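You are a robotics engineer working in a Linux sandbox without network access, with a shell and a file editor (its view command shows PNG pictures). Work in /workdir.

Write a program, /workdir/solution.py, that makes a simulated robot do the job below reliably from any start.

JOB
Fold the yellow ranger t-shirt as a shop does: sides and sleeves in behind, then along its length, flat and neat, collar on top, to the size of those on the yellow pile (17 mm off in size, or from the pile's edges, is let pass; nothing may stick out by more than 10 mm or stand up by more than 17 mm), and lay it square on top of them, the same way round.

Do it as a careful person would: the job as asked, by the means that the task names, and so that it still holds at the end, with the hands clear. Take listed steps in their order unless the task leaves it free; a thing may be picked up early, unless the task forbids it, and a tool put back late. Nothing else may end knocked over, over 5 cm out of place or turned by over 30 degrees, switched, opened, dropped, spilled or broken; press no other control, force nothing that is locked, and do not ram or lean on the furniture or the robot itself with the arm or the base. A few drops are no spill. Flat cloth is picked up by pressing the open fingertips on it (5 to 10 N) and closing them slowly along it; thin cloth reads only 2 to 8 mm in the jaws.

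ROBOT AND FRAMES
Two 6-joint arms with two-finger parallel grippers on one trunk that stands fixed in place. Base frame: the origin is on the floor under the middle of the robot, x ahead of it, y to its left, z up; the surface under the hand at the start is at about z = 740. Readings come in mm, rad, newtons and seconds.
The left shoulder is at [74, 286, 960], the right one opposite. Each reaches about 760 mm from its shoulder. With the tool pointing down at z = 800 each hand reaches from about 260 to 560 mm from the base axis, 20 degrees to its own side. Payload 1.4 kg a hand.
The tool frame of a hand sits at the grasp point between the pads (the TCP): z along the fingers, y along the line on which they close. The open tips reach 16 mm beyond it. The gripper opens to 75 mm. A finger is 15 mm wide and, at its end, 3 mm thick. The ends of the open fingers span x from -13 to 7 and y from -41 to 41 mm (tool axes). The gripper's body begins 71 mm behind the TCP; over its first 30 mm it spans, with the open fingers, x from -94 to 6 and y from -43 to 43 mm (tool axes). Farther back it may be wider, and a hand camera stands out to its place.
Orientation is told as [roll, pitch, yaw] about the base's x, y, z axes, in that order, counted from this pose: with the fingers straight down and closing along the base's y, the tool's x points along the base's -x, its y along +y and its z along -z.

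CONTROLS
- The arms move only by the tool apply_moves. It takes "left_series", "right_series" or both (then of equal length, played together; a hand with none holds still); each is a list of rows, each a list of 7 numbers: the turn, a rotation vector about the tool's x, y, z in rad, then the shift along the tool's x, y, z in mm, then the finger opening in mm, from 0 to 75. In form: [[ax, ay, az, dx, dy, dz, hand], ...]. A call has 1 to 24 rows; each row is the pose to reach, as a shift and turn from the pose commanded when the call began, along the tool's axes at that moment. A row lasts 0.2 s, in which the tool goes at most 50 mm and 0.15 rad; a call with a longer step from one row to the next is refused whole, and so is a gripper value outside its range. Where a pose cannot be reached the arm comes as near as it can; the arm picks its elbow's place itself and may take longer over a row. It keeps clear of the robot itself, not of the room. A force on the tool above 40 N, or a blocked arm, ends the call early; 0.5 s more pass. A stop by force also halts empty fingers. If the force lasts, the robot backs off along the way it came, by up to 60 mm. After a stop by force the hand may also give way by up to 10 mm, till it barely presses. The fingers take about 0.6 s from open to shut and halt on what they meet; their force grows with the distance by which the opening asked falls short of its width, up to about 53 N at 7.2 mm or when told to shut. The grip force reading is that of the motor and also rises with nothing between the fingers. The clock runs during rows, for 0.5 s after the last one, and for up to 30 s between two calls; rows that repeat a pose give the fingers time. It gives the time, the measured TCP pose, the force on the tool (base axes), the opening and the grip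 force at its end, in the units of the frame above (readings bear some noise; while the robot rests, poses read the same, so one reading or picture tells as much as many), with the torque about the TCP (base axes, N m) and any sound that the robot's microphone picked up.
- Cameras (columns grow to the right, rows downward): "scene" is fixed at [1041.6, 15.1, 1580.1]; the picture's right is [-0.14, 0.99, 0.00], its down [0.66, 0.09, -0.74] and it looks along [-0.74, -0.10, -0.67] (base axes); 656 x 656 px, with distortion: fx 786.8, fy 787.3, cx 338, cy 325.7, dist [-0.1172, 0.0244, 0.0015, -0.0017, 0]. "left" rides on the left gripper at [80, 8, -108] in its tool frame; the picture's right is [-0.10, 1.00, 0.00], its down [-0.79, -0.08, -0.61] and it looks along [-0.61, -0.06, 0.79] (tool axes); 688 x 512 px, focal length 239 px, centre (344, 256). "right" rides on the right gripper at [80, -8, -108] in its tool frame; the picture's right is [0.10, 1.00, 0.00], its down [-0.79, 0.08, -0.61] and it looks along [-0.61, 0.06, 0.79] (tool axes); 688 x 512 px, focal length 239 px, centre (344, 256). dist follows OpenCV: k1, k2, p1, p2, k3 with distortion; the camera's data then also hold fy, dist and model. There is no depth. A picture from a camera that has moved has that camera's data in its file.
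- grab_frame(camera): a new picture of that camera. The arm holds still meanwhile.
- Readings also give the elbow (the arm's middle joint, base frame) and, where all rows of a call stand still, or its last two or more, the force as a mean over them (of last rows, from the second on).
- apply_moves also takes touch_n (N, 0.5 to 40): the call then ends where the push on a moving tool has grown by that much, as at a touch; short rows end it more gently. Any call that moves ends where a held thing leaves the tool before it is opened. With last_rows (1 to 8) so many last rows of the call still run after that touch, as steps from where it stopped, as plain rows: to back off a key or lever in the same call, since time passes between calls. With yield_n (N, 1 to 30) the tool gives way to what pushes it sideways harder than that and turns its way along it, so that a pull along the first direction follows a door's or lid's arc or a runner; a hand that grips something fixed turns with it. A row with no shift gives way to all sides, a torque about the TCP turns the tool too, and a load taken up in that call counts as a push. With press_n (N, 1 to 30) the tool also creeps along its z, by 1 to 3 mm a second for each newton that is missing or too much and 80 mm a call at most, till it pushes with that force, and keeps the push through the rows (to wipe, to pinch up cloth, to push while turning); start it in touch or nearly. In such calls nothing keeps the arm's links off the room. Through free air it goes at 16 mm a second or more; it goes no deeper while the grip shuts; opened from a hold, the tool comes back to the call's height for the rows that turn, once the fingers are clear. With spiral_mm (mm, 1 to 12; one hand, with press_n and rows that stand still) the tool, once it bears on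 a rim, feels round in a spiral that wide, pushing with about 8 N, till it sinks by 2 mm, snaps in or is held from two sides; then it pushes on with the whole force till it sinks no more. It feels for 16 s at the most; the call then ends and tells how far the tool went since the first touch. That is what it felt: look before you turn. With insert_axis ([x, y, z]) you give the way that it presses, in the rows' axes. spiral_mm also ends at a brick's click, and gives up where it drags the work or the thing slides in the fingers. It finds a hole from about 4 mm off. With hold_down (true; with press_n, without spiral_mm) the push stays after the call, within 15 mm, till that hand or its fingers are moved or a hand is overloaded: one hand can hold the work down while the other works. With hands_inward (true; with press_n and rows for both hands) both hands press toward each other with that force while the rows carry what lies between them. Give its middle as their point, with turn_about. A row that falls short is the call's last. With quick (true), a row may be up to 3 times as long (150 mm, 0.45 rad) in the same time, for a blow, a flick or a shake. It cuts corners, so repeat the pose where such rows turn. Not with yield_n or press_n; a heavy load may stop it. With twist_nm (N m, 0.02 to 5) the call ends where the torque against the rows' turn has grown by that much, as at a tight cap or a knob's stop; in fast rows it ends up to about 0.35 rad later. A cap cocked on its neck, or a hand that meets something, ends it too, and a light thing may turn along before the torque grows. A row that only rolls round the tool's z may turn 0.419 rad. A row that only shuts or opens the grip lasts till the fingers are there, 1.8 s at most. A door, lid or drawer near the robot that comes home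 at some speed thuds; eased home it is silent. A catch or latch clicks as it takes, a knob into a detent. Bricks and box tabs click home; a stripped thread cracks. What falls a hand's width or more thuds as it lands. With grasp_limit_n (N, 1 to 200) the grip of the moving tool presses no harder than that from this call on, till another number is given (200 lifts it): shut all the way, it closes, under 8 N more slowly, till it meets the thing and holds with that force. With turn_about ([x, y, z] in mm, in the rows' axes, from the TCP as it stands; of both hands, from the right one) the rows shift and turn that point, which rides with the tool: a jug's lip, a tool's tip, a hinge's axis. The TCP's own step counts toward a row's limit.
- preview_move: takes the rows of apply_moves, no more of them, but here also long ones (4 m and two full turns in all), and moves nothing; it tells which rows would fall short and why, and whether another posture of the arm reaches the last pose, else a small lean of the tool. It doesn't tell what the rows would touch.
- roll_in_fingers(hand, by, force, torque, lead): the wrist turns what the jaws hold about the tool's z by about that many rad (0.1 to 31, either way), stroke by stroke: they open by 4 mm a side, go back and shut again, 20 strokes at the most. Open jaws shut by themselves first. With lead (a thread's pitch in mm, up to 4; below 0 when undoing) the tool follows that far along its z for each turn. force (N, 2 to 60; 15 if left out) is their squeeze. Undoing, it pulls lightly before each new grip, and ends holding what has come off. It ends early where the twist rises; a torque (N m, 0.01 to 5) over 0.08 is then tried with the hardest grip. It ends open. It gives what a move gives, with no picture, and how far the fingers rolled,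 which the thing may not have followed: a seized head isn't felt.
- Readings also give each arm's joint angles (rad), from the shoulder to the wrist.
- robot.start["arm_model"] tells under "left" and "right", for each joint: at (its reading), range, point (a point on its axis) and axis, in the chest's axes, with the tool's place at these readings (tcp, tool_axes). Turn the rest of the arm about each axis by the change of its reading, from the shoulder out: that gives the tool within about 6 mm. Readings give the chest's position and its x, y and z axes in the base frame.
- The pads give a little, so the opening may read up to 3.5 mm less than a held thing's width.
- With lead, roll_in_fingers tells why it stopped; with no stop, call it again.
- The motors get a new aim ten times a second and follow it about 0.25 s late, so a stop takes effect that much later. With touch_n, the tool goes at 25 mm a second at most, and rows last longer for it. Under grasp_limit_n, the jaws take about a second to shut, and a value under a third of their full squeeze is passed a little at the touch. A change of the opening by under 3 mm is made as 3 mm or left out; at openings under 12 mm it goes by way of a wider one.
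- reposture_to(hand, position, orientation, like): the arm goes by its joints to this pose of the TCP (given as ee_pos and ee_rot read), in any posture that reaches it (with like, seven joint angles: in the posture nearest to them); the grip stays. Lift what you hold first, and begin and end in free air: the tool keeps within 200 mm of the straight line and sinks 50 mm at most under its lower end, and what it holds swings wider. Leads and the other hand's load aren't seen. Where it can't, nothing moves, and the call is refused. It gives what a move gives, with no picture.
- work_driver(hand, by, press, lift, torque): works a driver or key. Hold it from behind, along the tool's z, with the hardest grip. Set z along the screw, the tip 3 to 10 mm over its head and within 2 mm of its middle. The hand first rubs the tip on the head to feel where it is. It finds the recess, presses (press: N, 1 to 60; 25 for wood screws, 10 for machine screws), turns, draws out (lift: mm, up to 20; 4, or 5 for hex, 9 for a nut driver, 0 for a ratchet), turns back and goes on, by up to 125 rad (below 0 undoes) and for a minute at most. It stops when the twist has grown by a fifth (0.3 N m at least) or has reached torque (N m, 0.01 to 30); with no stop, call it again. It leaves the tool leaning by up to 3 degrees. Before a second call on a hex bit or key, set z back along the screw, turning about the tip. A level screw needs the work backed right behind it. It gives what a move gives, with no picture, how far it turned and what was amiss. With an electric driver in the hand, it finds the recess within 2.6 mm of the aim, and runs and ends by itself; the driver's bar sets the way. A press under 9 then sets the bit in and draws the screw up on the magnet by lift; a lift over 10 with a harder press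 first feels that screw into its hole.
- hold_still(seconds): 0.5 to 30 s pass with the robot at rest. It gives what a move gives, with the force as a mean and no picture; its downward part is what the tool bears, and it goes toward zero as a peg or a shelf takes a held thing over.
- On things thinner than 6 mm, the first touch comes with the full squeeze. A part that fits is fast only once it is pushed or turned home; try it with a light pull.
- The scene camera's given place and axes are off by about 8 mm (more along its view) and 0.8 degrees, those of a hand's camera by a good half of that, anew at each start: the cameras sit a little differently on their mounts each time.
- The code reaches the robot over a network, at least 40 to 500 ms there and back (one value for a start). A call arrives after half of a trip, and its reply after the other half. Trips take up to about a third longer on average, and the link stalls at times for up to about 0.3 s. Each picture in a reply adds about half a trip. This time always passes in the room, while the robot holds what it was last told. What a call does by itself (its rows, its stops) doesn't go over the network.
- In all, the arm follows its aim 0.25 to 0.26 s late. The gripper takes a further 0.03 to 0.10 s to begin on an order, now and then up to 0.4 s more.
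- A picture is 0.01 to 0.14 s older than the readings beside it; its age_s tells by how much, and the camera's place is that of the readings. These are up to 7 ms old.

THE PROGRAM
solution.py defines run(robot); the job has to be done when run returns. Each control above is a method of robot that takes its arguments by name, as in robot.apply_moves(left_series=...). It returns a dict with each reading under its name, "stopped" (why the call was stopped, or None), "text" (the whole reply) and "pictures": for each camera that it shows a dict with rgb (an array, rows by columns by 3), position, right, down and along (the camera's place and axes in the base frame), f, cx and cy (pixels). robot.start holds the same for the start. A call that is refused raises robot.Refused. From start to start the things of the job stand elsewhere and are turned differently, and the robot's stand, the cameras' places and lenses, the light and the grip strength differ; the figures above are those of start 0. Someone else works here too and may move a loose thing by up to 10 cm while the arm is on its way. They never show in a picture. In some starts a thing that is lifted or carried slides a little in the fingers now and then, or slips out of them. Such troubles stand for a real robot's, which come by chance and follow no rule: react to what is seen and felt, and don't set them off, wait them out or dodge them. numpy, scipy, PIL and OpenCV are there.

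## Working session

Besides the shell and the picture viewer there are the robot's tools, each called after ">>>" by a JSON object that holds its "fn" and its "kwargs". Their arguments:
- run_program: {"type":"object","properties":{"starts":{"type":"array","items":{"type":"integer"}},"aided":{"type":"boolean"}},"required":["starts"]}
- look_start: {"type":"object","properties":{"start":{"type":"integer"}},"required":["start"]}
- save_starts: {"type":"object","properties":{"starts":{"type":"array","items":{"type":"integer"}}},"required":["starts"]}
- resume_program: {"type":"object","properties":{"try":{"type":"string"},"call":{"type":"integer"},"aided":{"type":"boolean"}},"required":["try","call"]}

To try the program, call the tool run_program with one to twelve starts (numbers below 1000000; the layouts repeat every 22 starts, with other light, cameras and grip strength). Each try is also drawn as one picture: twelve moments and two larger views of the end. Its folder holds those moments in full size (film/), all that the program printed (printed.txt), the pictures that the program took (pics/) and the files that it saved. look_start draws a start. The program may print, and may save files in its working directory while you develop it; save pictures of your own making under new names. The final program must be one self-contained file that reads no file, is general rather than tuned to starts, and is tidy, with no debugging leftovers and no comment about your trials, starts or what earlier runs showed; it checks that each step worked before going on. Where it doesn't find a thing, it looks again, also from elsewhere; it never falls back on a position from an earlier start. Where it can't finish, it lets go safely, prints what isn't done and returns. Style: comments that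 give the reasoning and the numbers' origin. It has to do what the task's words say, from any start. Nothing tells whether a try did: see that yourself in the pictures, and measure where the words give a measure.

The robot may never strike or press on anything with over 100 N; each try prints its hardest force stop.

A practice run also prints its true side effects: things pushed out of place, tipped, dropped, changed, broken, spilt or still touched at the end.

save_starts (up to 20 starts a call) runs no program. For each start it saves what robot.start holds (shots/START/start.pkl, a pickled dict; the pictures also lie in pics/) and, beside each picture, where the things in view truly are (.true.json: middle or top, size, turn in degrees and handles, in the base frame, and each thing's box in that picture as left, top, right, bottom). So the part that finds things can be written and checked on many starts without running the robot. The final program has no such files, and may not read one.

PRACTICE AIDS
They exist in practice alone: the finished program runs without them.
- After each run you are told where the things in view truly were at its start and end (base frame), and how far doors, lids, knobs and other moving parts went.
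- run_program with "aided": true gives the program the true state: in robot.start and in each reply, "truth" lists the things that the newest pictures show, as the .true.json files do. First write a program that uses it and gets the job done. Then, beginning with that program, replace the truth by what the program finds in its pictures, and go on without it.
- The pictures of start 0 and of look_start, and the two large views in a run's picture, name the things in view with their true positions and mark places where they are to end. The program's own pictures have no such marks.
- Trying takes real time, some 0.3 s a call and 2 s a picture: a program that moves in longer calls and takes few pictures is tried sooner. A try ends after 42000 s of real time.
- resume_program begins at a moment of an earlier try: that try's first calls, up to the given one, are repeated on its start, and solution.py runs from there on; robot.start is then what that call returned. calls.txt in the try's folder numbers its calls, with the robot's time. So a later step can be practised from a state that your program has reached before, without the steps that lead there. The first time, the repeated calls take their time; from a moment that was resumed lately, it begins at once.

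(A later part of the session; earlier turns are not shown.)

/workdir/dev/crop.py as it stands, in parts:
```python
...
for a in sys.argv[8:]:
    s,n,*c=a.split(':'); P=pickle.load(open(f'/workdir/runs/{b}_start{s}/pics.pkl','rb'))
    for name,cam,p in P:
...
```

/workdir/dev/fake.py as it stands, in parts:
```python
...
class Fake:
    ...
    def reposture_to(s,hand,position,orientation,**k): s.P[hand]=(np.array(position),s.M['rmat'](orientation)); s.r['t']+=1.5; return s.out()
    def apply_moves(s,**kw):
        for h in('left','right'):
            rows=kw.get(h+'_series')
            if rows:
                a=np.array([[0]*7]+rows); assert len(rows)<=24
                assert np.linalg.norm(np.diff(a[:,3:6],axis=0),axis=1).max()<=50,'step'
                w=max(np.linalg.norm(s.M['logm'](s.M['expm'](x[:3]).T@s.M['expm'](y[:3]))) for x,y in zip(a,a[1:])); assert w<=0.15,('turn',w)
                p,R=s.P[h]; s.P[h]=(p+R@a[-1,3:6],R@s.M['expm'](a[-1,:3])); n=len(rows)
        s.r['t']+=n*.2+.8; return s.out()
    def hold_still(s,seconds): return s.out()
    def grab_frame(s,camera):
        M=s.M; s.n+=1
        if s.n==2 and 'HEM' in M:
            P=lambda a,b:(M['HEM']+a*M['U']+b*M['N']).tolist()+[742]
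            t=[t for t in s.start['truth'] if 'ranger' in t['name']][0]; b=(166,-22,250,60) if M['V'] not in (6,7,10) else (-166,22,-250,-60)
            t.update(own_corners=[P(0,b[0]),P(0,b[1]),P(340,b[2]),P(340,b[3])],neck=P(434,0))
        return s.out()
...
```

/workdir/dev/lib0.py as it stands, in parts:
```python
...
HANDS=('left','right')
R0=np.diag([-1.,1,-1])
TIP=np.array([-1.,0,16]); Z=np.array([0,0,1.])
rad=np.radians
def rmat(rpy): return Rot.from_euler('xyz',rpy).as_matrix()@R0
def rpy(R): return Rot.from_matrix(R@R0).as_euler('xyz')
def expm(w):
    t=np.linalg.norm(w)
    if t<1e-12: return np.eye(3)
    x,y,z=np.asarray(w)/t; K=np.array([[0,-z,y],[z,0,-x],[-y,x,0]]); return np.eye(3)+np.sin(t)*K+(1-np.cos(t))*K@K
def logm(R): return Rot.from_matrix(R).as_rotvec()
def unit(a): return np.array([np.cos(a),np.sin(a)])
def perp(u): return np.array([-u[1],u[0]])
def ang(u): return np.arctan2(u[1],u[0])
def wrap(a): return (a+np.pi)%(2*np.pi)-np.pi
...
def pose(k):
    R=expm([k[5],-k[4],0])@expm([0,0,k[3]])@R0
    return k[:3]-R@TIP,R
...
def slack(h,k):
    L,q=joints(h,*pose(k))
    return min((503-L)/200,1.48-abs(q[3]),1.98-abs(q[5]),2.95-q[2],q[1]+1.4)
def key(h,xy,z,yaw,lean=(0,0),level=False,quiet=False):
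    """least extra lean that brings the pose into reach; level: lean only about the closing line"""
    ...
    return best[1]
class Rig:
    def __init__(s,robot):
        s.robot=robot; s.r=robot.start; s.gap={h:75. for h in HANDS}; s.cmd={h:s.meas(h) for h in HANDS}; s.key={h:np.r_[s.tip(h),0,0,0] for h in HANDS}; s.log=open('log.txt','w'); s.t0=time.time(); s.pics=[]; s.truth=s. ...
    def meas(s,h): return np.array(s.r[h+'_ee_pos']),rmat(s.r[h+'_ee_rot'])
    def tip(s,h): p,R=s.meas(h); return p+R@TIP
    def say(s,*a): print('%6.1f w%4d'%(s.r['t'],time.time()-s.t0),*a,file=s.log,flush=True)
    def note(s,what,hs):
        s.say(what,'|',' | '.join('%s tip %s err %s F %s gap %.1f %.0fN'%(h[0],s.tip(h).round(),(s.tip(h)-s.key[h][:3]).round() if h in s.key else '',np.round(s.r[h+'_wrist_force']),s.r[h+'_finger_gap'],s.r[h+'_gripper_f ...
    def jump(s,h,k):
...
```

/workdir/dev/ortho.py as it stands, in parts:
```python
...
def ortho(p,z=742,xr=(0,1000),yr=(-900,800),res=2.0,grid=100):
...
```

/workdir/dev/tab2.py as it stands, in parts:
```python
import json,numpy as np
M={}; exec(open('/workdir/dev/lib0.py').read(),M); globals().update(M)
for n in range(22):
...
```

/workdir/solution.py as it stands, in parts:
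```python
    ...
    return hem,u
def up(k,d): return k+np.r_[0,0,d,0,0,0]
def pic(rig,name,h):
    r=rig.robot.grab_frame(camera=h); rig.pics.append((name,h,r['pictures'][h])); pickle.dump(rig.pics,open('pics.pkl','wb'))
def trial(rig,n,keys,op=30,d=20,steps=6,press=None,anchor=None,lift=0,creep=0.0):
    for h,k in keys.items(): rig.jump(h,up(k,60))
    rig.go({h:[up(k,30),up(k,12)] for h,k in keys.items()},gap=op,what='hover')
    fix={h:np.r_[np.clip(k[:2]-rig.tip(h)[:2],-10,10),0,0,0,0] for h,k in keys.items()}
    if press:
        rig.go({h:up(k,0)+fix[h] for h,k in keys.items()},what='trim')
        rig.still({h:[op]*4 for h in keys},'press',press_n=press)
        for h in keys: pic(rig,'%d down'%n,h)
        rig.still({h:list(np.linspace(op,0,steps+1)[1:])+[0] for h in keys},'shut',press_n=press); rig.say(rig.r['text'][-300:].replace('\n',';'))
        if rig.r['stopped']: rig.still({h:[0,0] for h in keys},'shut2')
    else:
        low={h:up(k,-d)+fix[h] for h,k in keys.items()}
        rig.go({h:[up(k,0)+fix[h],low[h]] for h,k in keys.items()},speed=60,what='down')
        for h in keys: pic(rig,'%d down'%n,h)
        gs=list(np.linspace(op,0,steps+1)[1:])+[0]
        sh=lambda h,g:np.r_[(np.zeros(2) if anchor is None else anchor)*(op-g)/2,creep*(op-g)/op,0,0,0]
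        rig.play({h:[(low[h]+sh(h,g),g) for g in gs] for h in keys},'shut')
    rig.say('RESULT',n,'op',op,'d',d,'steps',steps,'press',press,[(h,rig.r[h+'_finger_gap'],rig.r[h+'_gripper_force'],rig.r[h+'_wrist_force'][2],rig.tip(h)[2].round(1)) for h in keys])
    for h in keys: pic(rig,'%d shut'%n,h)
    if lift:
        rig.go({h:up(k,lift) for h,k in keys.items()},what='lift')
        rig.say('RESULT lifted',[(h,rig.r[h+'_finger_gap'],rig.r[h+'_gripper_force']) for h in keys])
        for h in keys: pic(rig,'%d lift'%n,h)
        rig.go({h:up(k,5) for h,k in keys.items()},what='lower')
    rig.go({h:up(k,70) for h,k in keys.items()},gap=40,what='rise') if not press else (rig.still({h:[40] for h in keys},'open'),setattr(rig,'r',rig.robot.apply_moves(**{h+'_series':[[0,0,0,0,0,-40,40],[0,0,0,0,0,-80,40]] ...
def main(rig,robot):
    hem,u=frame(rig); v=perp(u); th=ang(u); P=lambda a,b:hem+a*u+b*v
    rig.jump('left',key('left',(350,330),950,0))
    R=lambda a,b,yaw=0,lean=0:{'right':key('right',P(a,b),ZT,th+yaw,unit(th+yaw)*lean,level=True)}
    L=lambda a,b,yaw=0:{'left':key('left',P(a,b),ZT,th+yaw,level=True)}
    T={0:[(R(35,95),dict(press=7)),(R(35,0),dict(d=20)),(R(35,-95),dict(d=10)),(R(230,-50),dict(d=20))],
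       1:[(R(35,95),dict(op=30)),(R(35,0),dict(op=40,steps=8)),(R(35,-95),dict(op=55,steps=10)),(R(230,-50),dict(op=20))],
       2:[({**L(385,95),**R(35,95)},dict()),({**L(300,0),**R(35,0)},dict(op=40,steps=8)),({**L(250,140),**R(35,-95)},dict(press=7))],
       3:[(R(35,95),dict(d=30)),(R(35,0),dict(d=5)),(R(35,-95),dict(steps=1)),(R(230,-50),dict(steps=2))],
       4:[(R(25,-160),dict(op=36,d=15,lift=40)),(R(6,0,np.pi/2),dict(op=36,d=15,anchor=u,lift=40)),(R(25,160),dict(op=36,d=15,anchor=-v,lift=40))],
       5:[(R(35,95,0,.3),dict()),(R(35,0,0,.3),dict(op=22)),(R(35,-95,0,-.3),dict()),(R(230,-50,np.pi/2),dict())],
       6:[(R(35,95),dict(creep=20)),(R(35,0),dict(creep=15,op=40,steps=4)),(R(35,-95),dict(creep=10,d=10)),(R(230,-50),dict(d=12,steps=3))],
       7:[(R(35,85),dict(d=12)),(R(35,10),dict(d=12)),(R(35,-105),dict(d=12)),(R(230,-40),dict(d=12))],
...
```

View /workdir/dev/m.png

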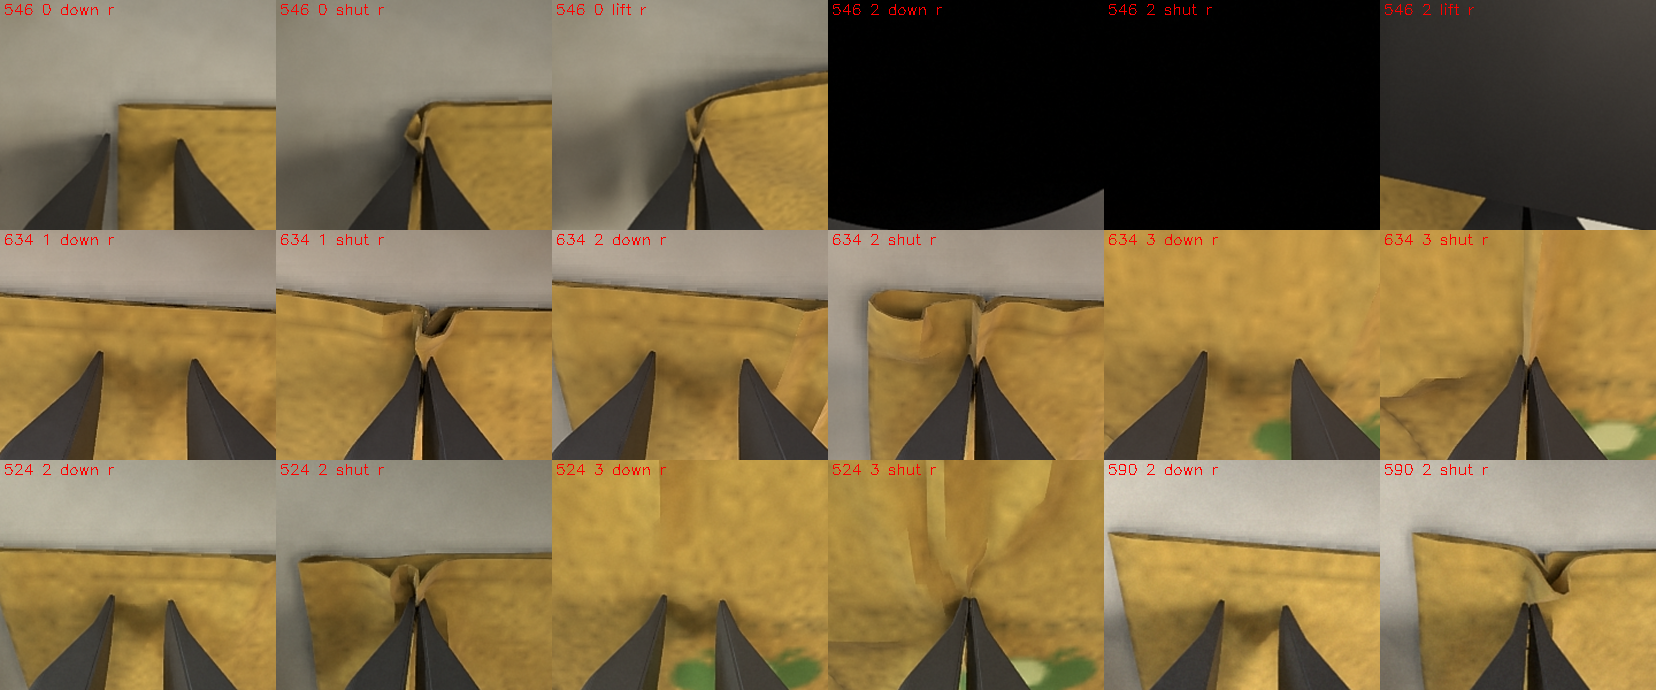

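```bash
cd /workdir; python3 - <<'E'
s=open('/workdir/dev/lib0.py').read()
head=s[:s.index('class Rig:')]
rig='''def up(k,d): return k+np.r_[0,0,d,0,0,0]
def shift(k,d): return k+np.r_[d,np.zeros(6-len(d))]
def askey(p,R,yaw0=0):
    z=R[:,2]; n=np.hypot(z[0],z[1]); lean=z[:2]/max(n,1e-9)*np.arctan2(n,-z[2]); Y=expm([lean[1],-lean[0],0]).T@R@R0
    return np.r_[p+R@TIP,yaw0+wrap(np.arctan2(Y[1,0],Y[0,0])-yaw0),lean]
class Rig:
    def __init__(s,robot):
        s.robot=robot; s.r=robot.start; s.gap={h:75. for h in HANDS}; s.key={h:askey(*s.meas(h)) for h in HANDS}; s.log=open('log.txt','w'); s.t0=time.time(); s.pics=[]; s.truth=s.r.get('truth')
    def meas(s,h): return np.array(s.r[h+'_ee_pos']),rmat(s.r[h+'_ee_rot'])
    def tip(s,h): p,R=s.meas(h); return p+R@TIP
    def sync(s,h): s.key[h]=askey(*s.meas(h),s.key[h][3])
    def say(s,*a): print('%5.1f w%4d'%(s.r['t'],time.time()-s.t0),*a,file=s.log,flush=True)
    def note(s,what,hs):
        f=lambda a:','.join('%d'%x for x in np.round(a))
        s.say(what,'|',' | '.join('%s %s e %s r %s F %s g %.1f %.0fN'%(h[0],f(s.tip(h)),f(s.tip(h)-s.key[h][:3]),f(np.degrees(logm(pose(s.key[h])[1].T@s.meas(h)[1]))),f(s.r[h+'_wrist_force']),s.r[h+'_finger_gap'],s.r[h+'_gripper_force']) for h in hs),(s.r['stopped'] or '')[:70],[l[:150] for l in s.r['text'].split('\\n') if 'short' in l or 'sound' in l] or '')
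    def jump(s,h,k):
        p,R=pose(k)
        try: s.r=s.robot.reposture_to(hand=h,position=p.tolist(),orientation=rpy(R).tolist())
        except s.robot.Refused as e:
            s.say('REFUSED jump',h,k.round(2),preview(s,h,k)['text'][:200]); return s.go({h:k})
        s.key[h]=k.copy(); s.note('jump',[h])
    def play(s,paths,what='play',**kw):
        """paths: hand -> list of (key, gap), one a row"""
        n=len(next(iter(paths.values()))); i=0
        while i<n:
            m=min(24,n-i); args={}
            for h,path in paths.items():
                p0,Ra=pose(s.key[h]); rows=[]
                for k,g in path[i:i+m]:
                    p,R=pose(k); rows.append([*logm(Ra.T@R).tolist(),*(Ra.T@(p-p0)).tolist(),float(g)])
                args[h+'_series']=rows
            s.r=s.robot.apply_moves(**args,**kw); done=m
            if s.r['stopped']:
                mm=re.search(r'row (\\d+)',s.r['stopped']); done=int(mm.group(1)) if mm else m
            for h,path in paths.items(): k,s.gap[h]=path[i+done-1]; s.key[h]=k.copy()
            s.note(what,paths)
            for h in paths:
                if s.r['stopped'] or (h+' hand out of reach' in s.r['text'] and np.linalg.norm(s.tip(h)-s.key[h][:3])>15): s.sync(h)
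            if s.r['stopped']:
                if 'left the tool' not in s.r['stopped'] or kw: return False
                rest={h:[k for k,g in path[i+done-1:]] for h,path in paths.items()}
                return s.go(rest,gap={h:path[-1][1] for h,path in paths.items()},what=what+'+')
            i+=m
        return True
    def go(s,keys,speed=150,gap=None,what='go',hold=0,**kw):
        K={h:np.array([s.key[h]]+(list(k) if np.ndim(k)==2 else [k])) for h,k in keys.items()}
        T=0
        for h,k in K.items():
            P=[pose(x) for x in k]
            T=np.maximum(T,[max(np.linalg.norm(b[0]-a[0])/min(speed*.2,42),np.linalg.norm(logm(a[1].T@b[1]))/0.125,1e-3) for a,b in zip(P,P[1:])])
        T=np.r_[0,np.cumsum(T)]; n=max(1,int(np.ceil(T[-1]))); t=np.r_[np.arange(1,n+1)/n*T[-1],[T[-1]]*hold]
        paths={}
        for h,k in K.items():
            g=s.gap[h] if gap is None else gap[h] if isinstance(gap,dict) else gap
            paths[h]=[(np.array([np.interp(x,T,c) for c in k.T]),g) for x in t]
            w=min(slack(h,k) for k,g in paths[h])
            if w<-0.05: s.say('PATH slack',h,round(w,2))
        return s.play(paths,what,**kw)
    def pinch(s,h,k,op,press=7,anchor=None,tries=3,need=1.0):
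        """k: at the cloth's height; the hand is above it"""
        for n in range(tries):
            s.go({h:[up(k,30),up(k,10)] if n==0 else up(k,10)},gap=op,what='hover')
            fix=np.clip(up(k,10)[:3]-s.tip(h),-10,10)
            s.go({h:shift(up(k,2),fix*[.8,.8,.5])},what='trim')
            low=s.key[h].copy(); kw=dict(press_n=press,insert_axis=(pose(low)[1].T@-Z).tolist())
            s.play({h:[(low,op)]*3},'press',**kw)
            a=np.zeros(2) if anchor is None else anchor
            gs=list(np.linspace(op,13,int(round((op-13)/7))+1)[1:])+[0,0]
            ok=s.play({h:[(shift(low,a*(op-g)/2),g) for g in gs]},'shut',**kw)
            if not ok: s.play({h:[(s.key[h],0)]*2},'shut2')
            s.deep[h]=ok
            s.say('PINCH',h,n,'op',op,'gap',s.r[h+'_finger_gap'],s.r[h+'_gripper_force'])
            if s.r[h+'_finger_gap']>need: return True
            s.pic('miss',h); s.play({h:[(s.key[h],op)]},'reopen'); s.unload([h],20); op=min(op+8,70); press+=2
        return False
    deep={}
    def unload(s,hs,by=25):
        """rise out of the press, and learn how far the press had taken the command"""
        s.go({h:up(s.key[h],by+(15 if s.deep.get(h) else 0)) for h in hs},what='unload')
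        for h in hs:
            if s.deep.get(h): s.key[h][2]=s.tip(h)[2]+4
            s.deep[h]=False
    def pic(s,name,*cams):
        for c in cams:
            r=s.robot.grab_frame(camera=c); s.pics.append((name,c,r['pictures'][c]))
            if r.get('truth') and any('ranger' in t['name'] for t in r['truth']): s.truth=r['truth']
        pickle.dump(s.pics,open('pics.pkl','wb'))
    def shot(s,name,*cams):
        s.pic(name,*cams); t=s.shirt(); f=lambda a:str(np.array(a).astype(int).tolist()).replace(' ','')
        s.say('SHOT',name,'own',f(t['own_corners']),'neck',f(t['neck']),'top',t['top_z'],'open',t['lies_open'],'cor',f(np.array(t['corners'])[:,:2]))
    def shirt(s): return [t for t in s.truth if 'ranger' in t['name']][0]
START=int(re.search(r'start(\\d+)',os.getcwd()).group(1)) if re.search(r'start(\\d+)',os.getcwd()) else -1
def run(robot):
    import traceback
    rig=Rig(robot)
    try: main(rig,robot)
    except Exception as e: rig.say(traceback.format_exc()); print('EXC',str(e)[:80])
def preview(rig,h,k):
    p0,Ra=pose(rig.key[h]); p,R=pose(k)
    return rig.robot.preview_move(**{h+'_series':[[*logm(Ra.T@R).tolist(),*(Ra.T@(p-p0)).tolist(),rig.gap[h]]]})
'''
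open('/workdir/dev/lib1.py','w').write(head+rig)
E
cat > dev/exp3.py <<'E'
V=START//22-20
ZT=743
def frame(rig):
    t=rig.shirt(); oc=np.array(t['own_corners'])[:,:2]; hem=(oc[0]+oc[1])/2; u=np.array(t['neck'][:2])-hem; u/=np.linalg.norm(u)
    return hem,u
def look(rig,name):
    rig.jump('right',key('right',(400,-50),1050,rad(70))); rig.jump('left',key('left',(430,330),1050,rad(-100)))
    rig.shot(name,'right','left')
def release(rig,hs,d,op=28,sweep=22,rise=5):
    """the finger on the side of d opens; then the other one strokes the stub over"""
    P={}
    for h in hs:
        k=rig.key[h]; y=pose(k)[1][:,1]; y=y*np.sign(y[:2]@d); y[2]=max(y[2],0)
        a=shift(k,y*op/2); P[h]=[(shift(k,y*op/4),op/2),(a,op),(a,op),(shift(a,np.r_[d*sweep/2,rise]),op),(shift(a,np.r_[d*sweep,rise*2]),op),(shift(a,np.r_[d*sweep,40]),op),(shift(a,np.r_[d*sweep*.5,80]),op)]
    rig.play(P,'release')
def take(rig,keys,op,**kw):
    for h,k in keys.items(): rig.jump(h,key(h,k[:2],k[2]+60,k[3],k[4:]))
    for h,k in keys.items():
        if not rig.pinch(h,k,op,**kw): raise Exception('pinch '+h)
def pair(mid,th,half,z,lean=0):
    u=unit(th); ln=-perp(u)*lean
    return {'left':key('left',mid+u*half,z,th,ln),'right':key('right',mid-u*half,z,th,ln)}
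def path(steps): return {h:[s[h] for s in steps] for h in steps[0]}
TH=rad(67); HEM=np.array([385.,-60]); U=unit(TH); N=perp(U)
def probe(rig):
    rig.jump('left',key('left',(350,450),950,0))
    for yaw,lean in((0,0),(15,0),(-15,0),(15,-15),(0,-15),(0,-25),(67,0),(157,0)):
        o=[]
        for y in(-100,-50,0,50,100,150,200):
            rig.jump('right',key('right',(330,y),830,rad(yaw)))
            for z in(720,760):
                lo,hi=150,310
                while hi-lo>6:
                    x=(lo+hi)/2
                    if 'every row is in reach' in preview(rig,'right',np.r_[x,y,z,rad(yaw),unit(rad(yaw))*rad(lean)])['text']: hi=x
                    else: lo=x
                o.append(int(hi))
        rig.say('PROBE',yaw,lean,'z720',o[::2],'z760',o[1::2])
def main(rig,robot):
    if V==0: return probe(rig)
    hem,u=frame(rig); v=perp(u); th=ang(u)
    P=lambda a,b:hem+a*u+b*v
    a0,a1=(40,380); op={2:42,3:56,6:42}.get(V,48)
    rig.jump('left',key('left',(350,330),950,0))
    keys={'right':key('right',P(a0,95),ZT,th,level=True),'left':key('left',P(a1,95),ZT,th,level=True)}
    half=(a1-a0)/2; am=(a0+a1)/2; mid=P(am,95)
    take(rig,keys,op); rig.pic('pinchS','right','left'); rig.unload(HANDS)
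    kd={2:0.7,3:1.0,7:0.7}.get(V,0.85); L=351-op/2; end=HEM+U*am-N*(95-op/2); hang=end+N*(kd*L+20)
    rig.go(path([pair(mid,th,half,ZT+50),pair(mid-v*15,th+(TH-th)*.2,half,ZT+170),pair((mid+hang)/2,th+(TH-th)*.6,half,ZT+300),pair(hang,TH,half,ZT+L+25)]),speed=170)
    rig.shot('hang','scene')
    rig.go(path([pair(hang+(end+N*20-hang)*s,TH,half,ZT+(L+15)*(1-s)+10*s) for s in (.05,.25,.5,.75,1)]+[pair(end,TH,half,ZT+4)]),speed=220 if V in(4,8) else 140)
    rig.pic('laid','right','left')
    release(rig,HANDS,-N,sweep=0 if V in(5,9) else 22); look(rig,'S')
    # second side
    t=rig.shirt(); oc=np.array(t['own_corners'])[:,:2]; c=oc[np.argmax(oc[:2]@N)]; tipc=oc[2+np.argmax(oc[2:]@N)]
    d=np.array(t['neck'][:2])-c; th=ang(d)+np.arctan2(166,434); u=unit(th); v=perp(u); hem=c-v*166
    rig.say('frame',hem.round(),np.degrees(th).round(1),'sleeve',((tipc-hem)@u).round(),((tipc-hem)@v).round())
    if abs(wrap(th-TH))>0.4 or np.linalg.norm(hem-HEM)>90: raise Exception('S failed')
    op=36; ins=27; anch=V%2
    sl=tipc-hem; sa,sb=sl@u,sl@v
    pts={'right':(22,166-ins),'left':(sa-30,sb-17-ins-3)}
    keys={h:key(h,P(a,b+op/2),ZT,th,level=True) for h,(a,b) in pts.items()}
    take(rig,keys,op,anchor=-v if anch else None)
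    rig.pic('pinchB','right','left'); rig.unload(HANDS,15)
    steps=[]; arc={3:.8,4:.8,5:.45,6:.45}.get(V,.6)
    for s in np.linspace(0.2,1,8):
        st={}
        for h,(a,b) in pts.items():
            r=b-95; st[h]=key(h,P(a,95+r*np.cos(np.pi*s)),ZT+9*s+(arc*r+8)*np.sin(np.pi*s),th)
        steps.append(st)
    rig.go(path(steps),speed=120); release(rig,HANDS,-v); look(rig,'B')
    # half fold
    t=rig.shirt(); oc=np.array(t['own_corners'])[:,:2]; h0=(oc[0]+oc[1])/2; hem=hem+u*((h0-hem)@u)
    rig.jump('right',key('right',(300,-330),1000,rad(45)))
    yaw=th-np.pi/2
    if V in(4,5):
        k=key('left',P(20,0),ZT,th,level=True); take(rig,{'left':k},70); ins=20; yaw=th
    else:
        ins=27; k=key('left',P(ins-18,0),ZT,yaw,level=True); take(rig,{'left':k},36,anchor=u if anch else None)
    rig.pic('pinchH','left'); rig.unload(['left'],15)
    r=212-ins; arc={1:.3,2:.3,4:.3,7:.3,8:.45,9:.45}.get(V,.68)
    K=lambda s:key('left',P(212-r*np.cos(np.pi*s),0),ZT+14*s+arc*r*np.sin(np.pi*s)**.7,yaw)
    rig.go({'left':[K(s) for s in np.linspace(.2,.6,5)]},speed=140); rig.shot('half','right','scene')
    rig.go({'left':[K(s) for s in np.linspace(.7,.999,4)]},speed=140)
    if V in(4,5): rig.play({'left':[(rig.key['left'],35),(rig.key['left'],70),(up(rig.key['left'],30),70),(up(rig.key['left'],70),70)]})
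    else: release(rig,['left'],u)
    look(rig,'H')
    # transfer
    pile=max([t for t in robot.start['truth']+rig.truth if 'folded' in t['name']],key=lambda t:t['centre'][2],default={'centre':[450,-385,792],'yaw':-91}); pc=np.array(pile['centre'][:2]); pth=rad(pile['yaw']+90); pu=unit(pth)
    rig.jump('left',key('left',(330,420),950,rad(-60)))
    cor=np.array(rig.shirt()['corners'])[:,:2]; an=((cor-hem)@u).min(); rig.say('nose at',an.round())
    yaw=th+np.pi/2; nose=P(an+5,0)
    if V%3:
        lam=rad(45); c=np.r_[np.cos(lam)*u,np.sin(lam)]; g=50
        K=lambda low,z,g:key('right',low+c[:2]*g/2,z+c[2]*g/2,yaw,u*lam)
        rig.jump('right',K(nose-u*25,ZT+60,g)); rig.go({'right':K(nose-u*25,ZT+8,g)},gap=g); rig.go({'right':K(nose-u*25,ZT-14,g)},what='down')
        z=ZT-10
        rig.go({'right':K(nose+u*25,z,g)},speed=80); rig.shot('under','right','left')
        rig.play({'right':[(K(nose+u*25,z+(50-x)*.15,x),x) for x in (42,34,26,18,0,0)]},'shut')
    else:
        k=key('right',nose+u*12,ZT+8,yaw,u*rad(15)); take(rig,{'right':k},60); rig.unload(['right'],5)
    rig.shot('held','right','left')
    p0=rig.key['right'][:2]
    rig.go({'right':[key('right',p0,ZT+60,yaw,u*rad(30)),key('right',p0-u*20,ZT+200,yaw),key('right',p0-u*120,ZT+310,yaw)]}); rig.shot('hangT','left','scene')
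    yaw2=pth-np.pi/2; a=p0-u*120; b=pc+pu*90
    rig.go({'right':[key('right',a+(b-a)*s,ZT+310,yaw+(yaw2-yaw)*s) for s in (.2,.4,.6,.8,1)]}); rig.shot('over','right','scene')
    end=pc-pu*95
    rig.go({'right':[key('right',b+(end+pu*15-b)*s,802+225*(1-s)+22*s,yaw2,pu*rad(45)*s) for s in (.05,.25,.5,.75,1)]+[key('right',end,802+12,yaw2,pu*rad(45))]},speed=120)
    k=rig.key['right']; c=np.r_[pu*.7,.7]
    rig.play({'right':[(shift(k,c*6),22),(shift(k,c*12),34),(shift(k,c*12),34),(shift(k,c*12+np.r_[-pu*20,0]),34),(shift(k,c*12+np.r_[-pu*45,5]),34),(shift(k,c*12+np.r_[-pu*55,45]),34),(shift(k,c*12+np.r_[-pu*55,90]),34)]},'open')
    rig.jump('right',key('right',pc-pu*10,960,pth)); rig.shot('end','right')
    rig.jump('right',key('right',pc+perp(pu)*120,880,pth-np.pi/2)); rig.shot('end2','right')
E
python3 - <<'E'
s=open('/workdir/dev/fake.py').read()
s=s.replace("n=len(rows)\n","n=len(rows); s.r[h+'_finger_gap']=max(3,rows[-1][6])\n")
s=s.replace("        M=s.M; s.n+=1\n        if s.n==2 and 'HEM' in M:","        M=s.M; s.n+=1\n        if s.n==2 and 'HEM' in M:").replace("b=(166,-22,250,60) if M['V'] not in (6,7,10) else (-166,22,-250,-60)","b=(166,-22,250,60)").replace("neck=P(434,0))","neck=P(434,0),corners=[P(205,0)]*4)")
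s=s.replace("    def hold_still","    def preview_move(s,**k): return {'text':'every row is in reach'}\n    def hold_still")
open('/workdir/dev/fake.py','w').write(s)
E
cat dev/lib1.py dev/exp3.py > solution.py; python3 dev/fake.py 453 475 519 541 2>&1 | tail -20; tail -5 /tmp/dry_start475/log.txt
```

```text
-- 453
t 86 []
-- 475
t 103 []
-- 519
t 106 []
-- 541
t 103 []
 99.7 w   0 open | r 308,-383,912 e 0,0,0 r 0,0,0 F 0,-1,0 g 34.0 0N  
101.2 w   0 jump | r 440,-385,960 e 0,0,0 r 0,0,0 F 0,-1,0 g 34.0 0N  
101.2 w   0 SHOT end own [[232,4,742],[405,-68,742],[287,350,742],[462,276,742]] neck [554,339,742] top 748.0 open 1.0 cor [[465,128],[465,128],[465,128],[465,128]]
102.7 w   0 jump | r 452,-265,880 e 0,0,0 r 0,0,0 F 0,-1,0 g 34.0 0N  
102.7 w   0 SHOT end2 own [[232,4,742],[405,-68,742],[287,350,742],[462,276,742]] neck [554,339,742] top 748.0 open 1.0 cor [[465,128],[465,128],[465,128],[465,128]]
```

>>> {"fn": "run_program", "kwargs": {"starts": [453,475,497,519,541,563,585,607,629,651], "aided": true}}

```text
start 453: the program ran to its end; ended at 173 s after 617 calls; force stops 0; side effects: none; picture: runs/011_start453/film.png
truly, at the start (base frame, mm): yellow ranger t-shirt middle [496.0, 13.0, 742.0], its own corners (two of the hem, then the upper outer ends) [[237.0, 132.0, 742.0], [301.0, -195.0, 742.0], [657.0, -213.0, 743.0], [560.0, 283.0, 743.0]], the middle of its top edge [695.0, 52.0, 742.0], 100% lying open; folded yellow t-shirt middle [450.0, -385.0, 792.0], turned -91.0 degrees; folded yellow t-shirt middle [461.0, -387.0, 771.0], turned -90.0 degrees; folded yellow t-shirt middle [454.0, -383.0, 750.0], turned -93.0 degrees
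truly, at the end (base frame, mm): yellow ranger t-shirt middle [496.0, 13.0, 742.0], its own corners (two of the hem, then the upper outer ends) [[237.0, 132.0, 742.0], [301.0, -195.0, 742.0], [657.0, -213.0, 743.0], [560.0, 283.0, 743.0]], the middle of its top edge [695.0, 52.0, 742.0], 100% lying open

start 475: the program ran to its end; ended at 131 s after 83 calls; force stops 1, the hardest at 40 N; side effects: none; picture: runs/011_start475/film.png
truly, at the start (base frame, mm): yellow ranger t-shirt middle [496.0, 13.0, 742.0], its own corners (two of the hem, then the upper outer ends) [[237.0, 132.0, 742.0], [301.0, -195.0, 742.0], [657.0, -213.0, 743.0], [560.0, 283.0, 743.0]], the middle of its top edge [695.0, 52.0, 742.0], 100% lying open; folded yellow t-shirt middle [450.0, -385.0, 792.0], turned -91.0 degrees; folded yellow t-shirt middle [461.0, -387.0, 771.0], turned -90.0 degrees; folded yellow t-shirt middle [454.0, -383.0, 750.0], turned -93.0 degrees
truly, at the end (base frame, mm): yellow ranger t-shirt middle [423.0, -403.0, 822.0], its own corners (two of the hem, then the upper outer ends) [[496.0, -363.0, 804.0], [481.0, -433.0, 806.0], [501.0, -433.0, 803.0], [464.0, -447.0, 833.0]], the middle of its top edge [513.0, -380.0, 805.0], 23% lying open; folded yellow t-shirt middle [450.0, -385.0, 792.0], turned -91.0 degrees; folded yellow t-shirt middle [461.0, -387.0, 771.0], turned -90.0 degrees; folded yellow t-shirt middle [454.0, -383.0, 750.0], turned -93.0 degrees

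start 497: the program ran to its end; ended at 161 s after 83 calls; force stops 1, the hardest at 40 N; side effects: none; picture: runs/011_start497/film.png
truly, at the start (base frame, mm): yellow ranger t-shirt middle [496.0, 13.0, 742.0], its own corners (two of the hem, then the upper outer ends) [[237.0, 132.0, 742.0], [301.0, -195.0, 742.0], [657.0, -213.0, 743.0], [560.0, 283.0, 743.0]], the middle of its top edge [695.0, 52.0, 742.0], 100% lying open; folded yellow t-shirt middle [450.0, -385.0, 792.0], turned -91.0 degrees; folded yellow t-shirt middle [461.0, -387.0, 771.0], turned -90.0 degrees; folded yellow t-shirt middle [454.0, -383.0, 750.0], turned -93.0 degrees
truly, at the end (base frame, mm): yellow ranger t-shirt middle [456.0, -415.0, 818.0], its own corners (two of the hem, then the upper outer ends) [[509.0, -386.0, 806.0], [342.0, -356.0, 804.0], [583.0, -442.0, 743.0], [491.0, -452.0, 803.0]], the middle of its top edge [536.0, -390.0, 808.0], 24% lying open; folded yellow t-shirt middle [450.0, -385.0, 792.0], turned -91.0 degrees; folded yellow t-shirt middle [461.0, -387.0, 771.0], turned -90.0 degrees; folded yellow t-shirt middle [454.0, -383.0, 750.0], turned -93.0 degrees
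UNREACHABLE right [522.48 157.01 943.     2.87   0.     0.  ] -0.05
UNREACHABLE right [ 495.64   60.68 1053.      2.87    0.      0.  ] -0.13

start 519: the program ran to its end; ended at 141 s after 82 calls; force stops 0; side effects: none; picture: runs/011_start519/film.png
truly, at the start (base frame, mm): yellow ranger t-shirt middle [496.0, 13.0, 742.0], its own corners (two of the hem, then the upper outer ends) [[237.0, 132.0, 742.0], [301.0, -195.0, 742.0], [657.0, -213.0, 743.0], [560.0, 283.0, 743.0]], the middle of its top edge [695.0, 52.0, 742.0], 100% lying open; folded yellow t-shirt middle [450.0, -385.0, 792.0], turned -91.0 degrees; folded yellow t-shirt middle [461.0, -387.0, 771.0], turned -90.0 degrees; folded yellow t-shirt middle [454.0, -383.0, 750.0], turned -93.0 degrees
truly, at the end (base frame, mm): yellow ranger t-shirt middle [475.0, -407.0, 817.0], its own corners (two of the hem, then the upper outer ends) [[481.0, -397.0, 803.0], [324.0, -398.0, 784.0], [492.0, -420.0, 803.0], [540.0, -416.0, 807.0]], the middle of its top edge [541.0, -346.0, 808.0], 29% lying open; folded yellow t-shirt middle [450.0, -385.0, 792.0], turned -91.0 degrees; folded yellow t-shirt middle [461.0, -387.0, 771.0], turned -90.0 degrees; folded yellow t-shirt middle [454.0, -383.0, 750.0], turned -93.0 degrees
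UNREACHABLE right [ 442.76   21.33 1053.      2.78    0.      0.  ] -0.02

start 541: the program ran to its end; ended at 131 s after 83 calls; force stops 2, the hardest at 40 N; side effects: none; picture: runs/011_start541/film.png
truly, at the start (base frame, mm): yellow ranger t-shirt middle [496.0, 13.0, 742.0], its own corners (two of the hem, then the upper outer ends) [[237.0, 132.0, 742.0], [301.0, -195.0, 742.0], [657.0, -213.0, 743.0], [560.0, 283.0, 743.0]], the middle of its top edge [695.0, 52.0, 742.0], 100% lying open; folded yellow t-shirt middle [450.0, -385.0, 792.0], turned -91.0 degrees; folded yellow t-shirt middle [461.0, -387.0, 771.0], turned -90.0 degrees; folded yellow t-shirt middle [454.0, -383.0, 750.0], turned -93.0 degrees
truly, at the end (base frame, mm): yellow ranger t-shirt middle [428.0, -417.0, 826.0], its own corners (two of the hem, then the upper outer ends) [[512.0, -416.0, 807.0], [505.0, -448.0, 804.0], [480.0, -433.0, 840.0], [433.0, -482.0, 839.0]], the middle of its top edge [523.0, -433.0, 823.0], 19% lying open; folded yellow t-shirt middle [450.0, -385.0, 792.0], turned -91.0 degrees; folded yellow t-shirt middle [461.0, -387.0, 771.0], turned -90.0 degrees; folded yellow t-shirt middle [454.0, -383.0, 750.0], turned -93.0 degrees
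UNREACHABLE right [533.43 203.28 943.     2.85   0.     0.  ] -0.0
UNREACHABLE right [ 504.65  107.51 1053.      2.85    0.      0.  ] -0.06

start 563: the program ran to its end; ended at 130 s after 83 calls; force stops 0; side effects: none; picture: runs/011_start563/film.png
truly, at the start (base frame, mm): yellow ranger t-shirt middle [496.0, 13.0, 742.0], its own corners (two of the hem, then the upper outer ends) [[237.0, 132.0, 742.0], [301.0, -195.0, 742.0], [657.0, -213.0, 743.0], [560.0, 283.0, 743.0]], the middle of its top edge [695.0, 52.0, 742.0], 100% lying open; folded yellow t-shirt middle [450.0, -385.0, 792.0], turned -91.0 degrees; folded yellow t-shirt middle [461.0, -387.0, 771.0], turned -90.0 degrees; folded yellow t-shirt middle [454.0, -383.0, 750.0], turned -93.0 degrees
truly, at the end (base frame, mm): yellow ranger t-shirt middle [400.0, -415.0, 821.0], its own corners (two of the hem, then the upper outer ends) [[549.0, -366.0, 815.0], [481.0, -454.0, 804.0], [424.0, -437.0, 822.0], [403.0, -472.0, 834.0]], the middle of its top edge [459.0, -397.0, 819.0], 23% lying open; folded yellow t-shirt middle [450.0, -385.0, 792.0], turned -91.0 degrees; folded yellow t-shirt middle [461.0, -387.0, 771.0], turned -90.0 degrees; folded yellow t-shirt middle [454.0, -383.0, 750.0], turned -93.0 degrees

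start 585: the program ran to its end; ended at 155 s after 82 calls; force stops 0; side effects: none; picture: runs/011_start585/film.png
truly, at the start (base frame, mm): yellow ranger t-shirt middle [496.0, 13.0, 742.0], its own corners (two of the hem, then the upper outer ends) [[237.0, 132.0, 742.0], [301.0, -195.0, 742.0], [657.0, -213.0, 743.0], [560.0, 283.0, 743.0]], the middle of its top edge [695.0, 52.0, 742.0], 100% lying open; folded yellow t-shirt middle [450.0, -385.0, 792.0], turned -91.0 degrees; folded yellow t-shirt middle [461.0, -387.0, 771.0], turned -90.0 degrees; folded yellow t-shirt middle [454.0, -383.0, 750.0], turned -93.0 degrees
truly, at the end (base frame, mm): yellow ranger t-shirt middle [465.0, -389.0, 817.0], its own corners (two of the hem, then the upper outer ends) [[469.0, -369.0, 803.0], [361.0, -381.0, 811.0], [619.0, -442.0, 744.0], [515.0, -413.0, 804.0]], the middle of its top edge [523.0, -371.0, 804.0], 27% lying open; folded yellow t-shirt middle [430.0, -385.0, 792.0], turned -91.0 degrees; folded yellow t-shirt middle [457.0, -387.0, 771.0], turned -90.0 degrees; folded yellow t-shirt middle [451.0, -384.0, 750.0], turned -93.0 degrees
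UNREACHABLE right [ 451.79   16.05 1053.      2.81    0.      0.  ] -0.07

start 607: the program ran to its end; ended at 109 s after 83 calls; force stops 1, the hardest at 40 N; side effects: none; picture: runs/011_start607/film.png
truly, at the start (base frame, mm): yellow ranger t-shirt middle [496.0, 13.0, 742.0], its own corners (two of the hem, then the upper outer ends) [[237.0, 132.0, 742.0], [301.0, -195.0, 742.0], [657.0, -213.0, 743.0], [560.0, 283.0, 743.0]], the middle of its top edge [695.0, 52.0, 742.0], 100% lying open; folded yellow t-shirt middle [450.0, -385.0, 792.0], turned -91.0 degrees; folded yellow t-shirt middle [461.0, -387.0, 771.0], turned -90.0 degrees; folded yellow t-shirt middle [454.0, -383.0, 750.0], turned -93.0 degrees
truly, at the end (base frame, mm): yellow ranger t-shirt middle [420.0, -416.0, 822.0], its own corners (two of the hem, then the upper outer ends) [[511.0, -401.0, 807.0], [431.0, -475.0, 803.0], [486.0, -458.0, 803.0], [471.0, -456.0, 839.0]], the middle of its top edge [524.0, -386.0, 805.0], 25% lying open; folded yellow t-shirt middle [450.0, -385.0, 792.0], turned -91.0 degrees; folded yellow t-shirt middle [461.0, -387.0, 771.0], turned -90.0 degrees; folded yellow t-shirt middle [454.0, -383.0, 750.0], turned -93.0 degrees
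UNREACHABLE right [ 484.92   65.26 1053.      2.82    0.      0.  ] -0.06

start 629: the program ran to its end; ended at 138 s after 83 calls; force stops 0; side effects: none; picture: runs/011_start629/film.png
truly, at the start (base frame, mm): yellow ranger t-shirt middle [496.0, 13.0, 742.0], its own corners (two of the hem, then the upper outer ends) [[237.0, 132.0, 742.0], [301.0, -195.0, 742.0], [657.0, -213.0, 743.0], [560.0, 283.0, 743.0]], the middle of its top edge [695.0, 52.0, 742.0], 100% lying open; folded yellow t-shirt middle [450.0, -385.0, 792.0], turned -91.0 degrees; folded yellow t-shirt middle [461.0, -387.0, 771.0], turned -90.0 degrees; folded yellow t-shirt middle [454.0, -383.0, 750.0], turned -93.0 degrees
truly, at the end (base frame, mm): yellow ranger t-shirt middle [414.0, -412.0, 824.0], its own corners (two of the hem, then the upper outer ends) [[471.0, -409.0, 803.0], [332.0, -405.0, 800.0], [470.0, -408.0, 818.0], [484.0, -455.0, 811.0]], the middle of its top edge [518.0, -391.0, 805.0], 21% lying open; folded yellow t-shirt middle [450.0, -385.0, 792.0], turned -91.0 degrees; folded yellow t-shirt middle [461.0, -387.0, 771.0], turned -90.0 degrees; folded yellow t-shirt middle [454.0, -383.0, 750.0], turned -93.0 degrees
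UNREACHABLE right [505.13 138.1  943.     2.84   0.     0.  ] -0.02
UNREACHABLE right [ 475.47   42.6  1053.      2.84    0.      0.  ] -0.1

start 651: the program ran to its end; ended at 113 s after 82 calls; force stops 0; side effects: none; picture: runs/011_start651/film.png
truly, at the start (base frame, mm): yellow ranger t-shirt middle [496.0, 13.0, 742.0], its own corners (two of the hem, then the upper outer ends) [[237.0, 132.0, 742.0], [301.0, -195.0, 742.0], [657.0, -213.0, 743.0], [560.0, 283.0, 743.0]], the middle of its top edge [695.0, 52.0, 742.0], 100% lying open; folded yellow t-shirt middle [450.0, -385.0, 792.0], turned -91.0 degrees; folded yellow t-shirt middle [461.0, -387.0, 771.0], turned -90.0 degrees; folded yellow t-shirt middle [454.0, -383.0, 750.0], turned -93.0 degrees
truly, at the end (base frame, mm): yellow ranger t-shirt middle [518.0, -385.0, 805.0], its own corners (two of the hem, then the upper outer ends) [[504.0, -355.0, 804.0], [390.0, -363.0, 808.0], [513.0, -440.0, 803.0], [584.0, -336.0, 741.0]], the middle of its top edge [580.0, -387.0, 761.0], 30% lying open; folded yellow t-shirt middle [450.0, -385.0, 792.0], turned -91.0 degrees; folded yellow t-shirt middle [461.0, -387.0, 771.0], turned -90.0 degrees; folded yellow t-shirt middle [454.0, -383.0, 750.0], turned -93.0 degrees
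UNREACHABLE right [ 440.95   10.43 1053.      2.8     0.      0.  ] -0.05
```

```bash
cd /workdir; grep PROBE runs/011_start453/log.txt | cut -c12-; for s in 475 497 519 541 563 585 607 629 651; do echo == $s $(grep PINCH runs/011_start$s/log.txt | awk '{for(i=1;i<=NF;i++) if($i=="PINCH") printf "%s%s:%s/%s  ", substr($(i+1),1,1),$(i+2),$(i+6),$(i+7)}') $(grep frame runs/011_start$s/log.txt | cut -c12-); done; cat dev/ortho.py
```

```text
 PROBE 0 0 z720 [265, 265, 265, 265, 265, 265, 310] z760 [170, 170, 170, 170, 170, 170, 310]
 PROBE 15 0 z720 [265, 265, 265, 265, 265, 265, 310] z760 [185, 185, 185, 185, 190, 190, 310]
 PROBE -15 0 z720 [265, 265, 265, 265, 265, 265, 310] z760 [185, 185, 185, 185, 185, 185, 185]
 PROBE 15 -15 z720 [170, 170, 170, 170, 170, 310, 310] z760 [175, 175, 175, 175, 175, 310, 310]
 PROBE 0 -15 z720 [160, 160, 160, 160, 160, 160, 310] z760 [165, 165, 165, 165, 165, 165, 310]
 PROBE 0 -25 z720 [155, 155, 155, 155, 155, 310, 310] z760 [155, 155, 155, 155, 155, 310, 310]
 PROBE 67 0 z720 [225, 225, 225, 225, 225, 225, 310] z760 [225, 225, 225, 225, 225, 225, 310]
 PROBE 157 0 z720 [275, 275, 275, 275, 275, 275, 310] z760 [275, 275, 275, 275, 275, 275, 310]
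== 475 r0:4.0/16.1 l0:3.6/55.1 r0:3.6/10.8 l0:3.2/16.0 l0:2.8/54.9 frame [420. -57.] 68.8 sleeve 318.0 210.0
== 497 r0:4.5/16.7 l0:3.9/9.3 r0:4.2/14.0 l0:2.8/55.5 l0:4.2/11.7 frame [460. -68.] 74.4 sleeve 321.0 159.0
== 519 r0:4.9/8.1 l0:4.3/19.6 r0:2.3/16.0 l0:2.9/23.8 l0:4.6/7.8 r0:6.7/39.0 frame [418. -50.] 69.4 sleeve 319.0 243.0
== 541 r0:3.4/54.5 l0:4.8/7.7 r0:4.0/16.4 l0:3.4/14.5 l0:6.8/37.1 frame [458. -48.] 73.3 sleeve 302.0 232.0
== 563 r0:3.8/8.0 l0:4.1/20.3 r0:3.2/24.4 l0:3.5/13.2 l0:4.3/55.6 frame [417. -54.] 67.8 sleeve 321.0 210.0
== 585 r0:4.1/16.2 l0:3.9/54.7 r0:3.5/6.7 l0:3.9/12.7 l0:4.1/13.5 r0:4.1/55.2 frame [427. -64.] 71.1 sleeve 321.0 202.0
== 607 r0:3.7/13.9 l0:3.6/55.8 r0:4.4/10.2 l0:3.7/55.2 l0:4.4/55.1 frame [443. -62.] 71.6 sleeve 329.0 179.0
== 629 r0:3.0/55.0 l0:3.9/13.6 r0:2.7/5.6 l0:3.9/12.5 l0:4.5/8.3 frame [444. -60.] 72.7 sleeve 322.0 231.0
== 651 r0:3.7/15.4 l0:3.4/55.0 r0:2.4/9.0 l0:3.1/54.9 l0:2.4/54.9 r0:4.1/17.5 frame [420. -56.] 70.3 sleeve 326.0 200.0
import sys; sys.path.insert(0,'/workdir/dev')
from vis import *
def ortho(p,z=742,xr=(0,1000),yr=(-900,800),res=2.0,grid=100):
    x,y=np.meshgrid(np.arange(xr[1],xr[0],-res),np.arange(yr[1],yr[0],-res),indexing='ij')
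    c,R=cam(p); Q=(np.stack([x,y,np.full_like(x,z)],-1)-c)@R
    w=np.maximum(Q[...,2],1); a,b=Q[...,0]/w,Q[...,1]/w
    if p.get('dist') is not None:
        k=p['dist']; r2=np.minimum(a*a+b*b,1); s=1+k[0]*r2+k[1]*r2*r2; a,b=a*s,b*s
    im=cv2.remap(np.ascontiguousarray(p['rgb'][...,::-1]),(a*p['f']+p['cx']).astype(np.float32),(b*p['f']+p['cy']).astype(np.float32),cv2.INTER_LINEAR)
    if grid:
        for gx in range(-1000,1500,grid):
            for gy in range(-1000,1500,grid):
                u,v=int((yr[1]-gy)/res),int((xr[1]-gx)/res); cv2.drawMarker(im,(u,v),(255,0,0) if gy else (0,0,255),cv2.MARKER_CROSS,9 if gx%500==0 else 5,1)
    return im
if __name__=='__main__':
    ims=[]
    for s in (10,14,20,9,15,6,3,7):
        st=pickle.load(open(f'shots/{s}/start.pkl','rb')); row=[]
        for h in ('left','right'):
            row.append(ortho(st['pictures'][h],res=4,xr=(-100,1100),yr=(-900,900)))
        im=np.hstack([row[0][:,:225],row[1][:,225:]]); cv2.putText(im,str(s),(5,20),0,.7,(0,0,255),2); ims.append(im)
    cv2.imwrite('dev/m.png',np.vstack([np.hstack(ims[:4]),np.hstack(ims[4:])]))
    log=pickle.load(open('runs/005_start8/log.pkl','rb'))
    a=ortho(log[-2]['pictures']['right'],800,(180,520),(-640,-300),.5); b=ortho(log[-10]['pictures']['right'],800,(180,520),(-640,-300),.5)
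    cv2.imwrite('dev/m2.png',np.hstack([a,b]))
```

```bash
cd /workdir; cat > dev/st.py <<'E'
import sys; sys.path.insert(0,'/workdir/dev')
from ortho import *
# st.py batch cols res x0 x1 y0 y1 z names(comma, name:cam) starts...
b,cols,res=sys.argv[1],int(sys.argv[2]),float(sys.argv[3]); x0,x1,y0,y1,z=map(float,sys.argv[4:9]); ims=[]
for s in sys.argv[10:]:
    P=pickle.load(open(f'/workdir/runs/{b}_start{s}/pics.pkl','rb'))
    for n in sys.argv[9].split(','):
        n,c=n.split(':'); q=[p for name,cam_,p in P if name==n and cam_[0]==c]
        im=ortho(q[-1],z,(x0,x1),(y0,y1),res) if q else np.zeros((int(np.ceil((x1-x0)/res)),int(np.ceil((y1-y0)/res)),3),np.uint8)
        cv2.putText(im,f'{s} {n}',(3,14),0,0.5,(0,0,255),1); ims.append(im)
H,W=ims[0].shape[:2]; rows=-(-len(ims)//cols); M=np.zeros((rows*H,cols*W,3),np.uint8)
for i,im in enumerate(ims): M[i//cols*H:i//cols*H+H,i%cols*W:i%cols*W+W]=im
cv2.imwrite('/workdir/dev/m.png',M)
E
python3 dev/st.py 011 3 1.15 250 740 -180 440 745 S:r 475 497 519 541 563 585 607 629 651
```

```text
(no output)
```

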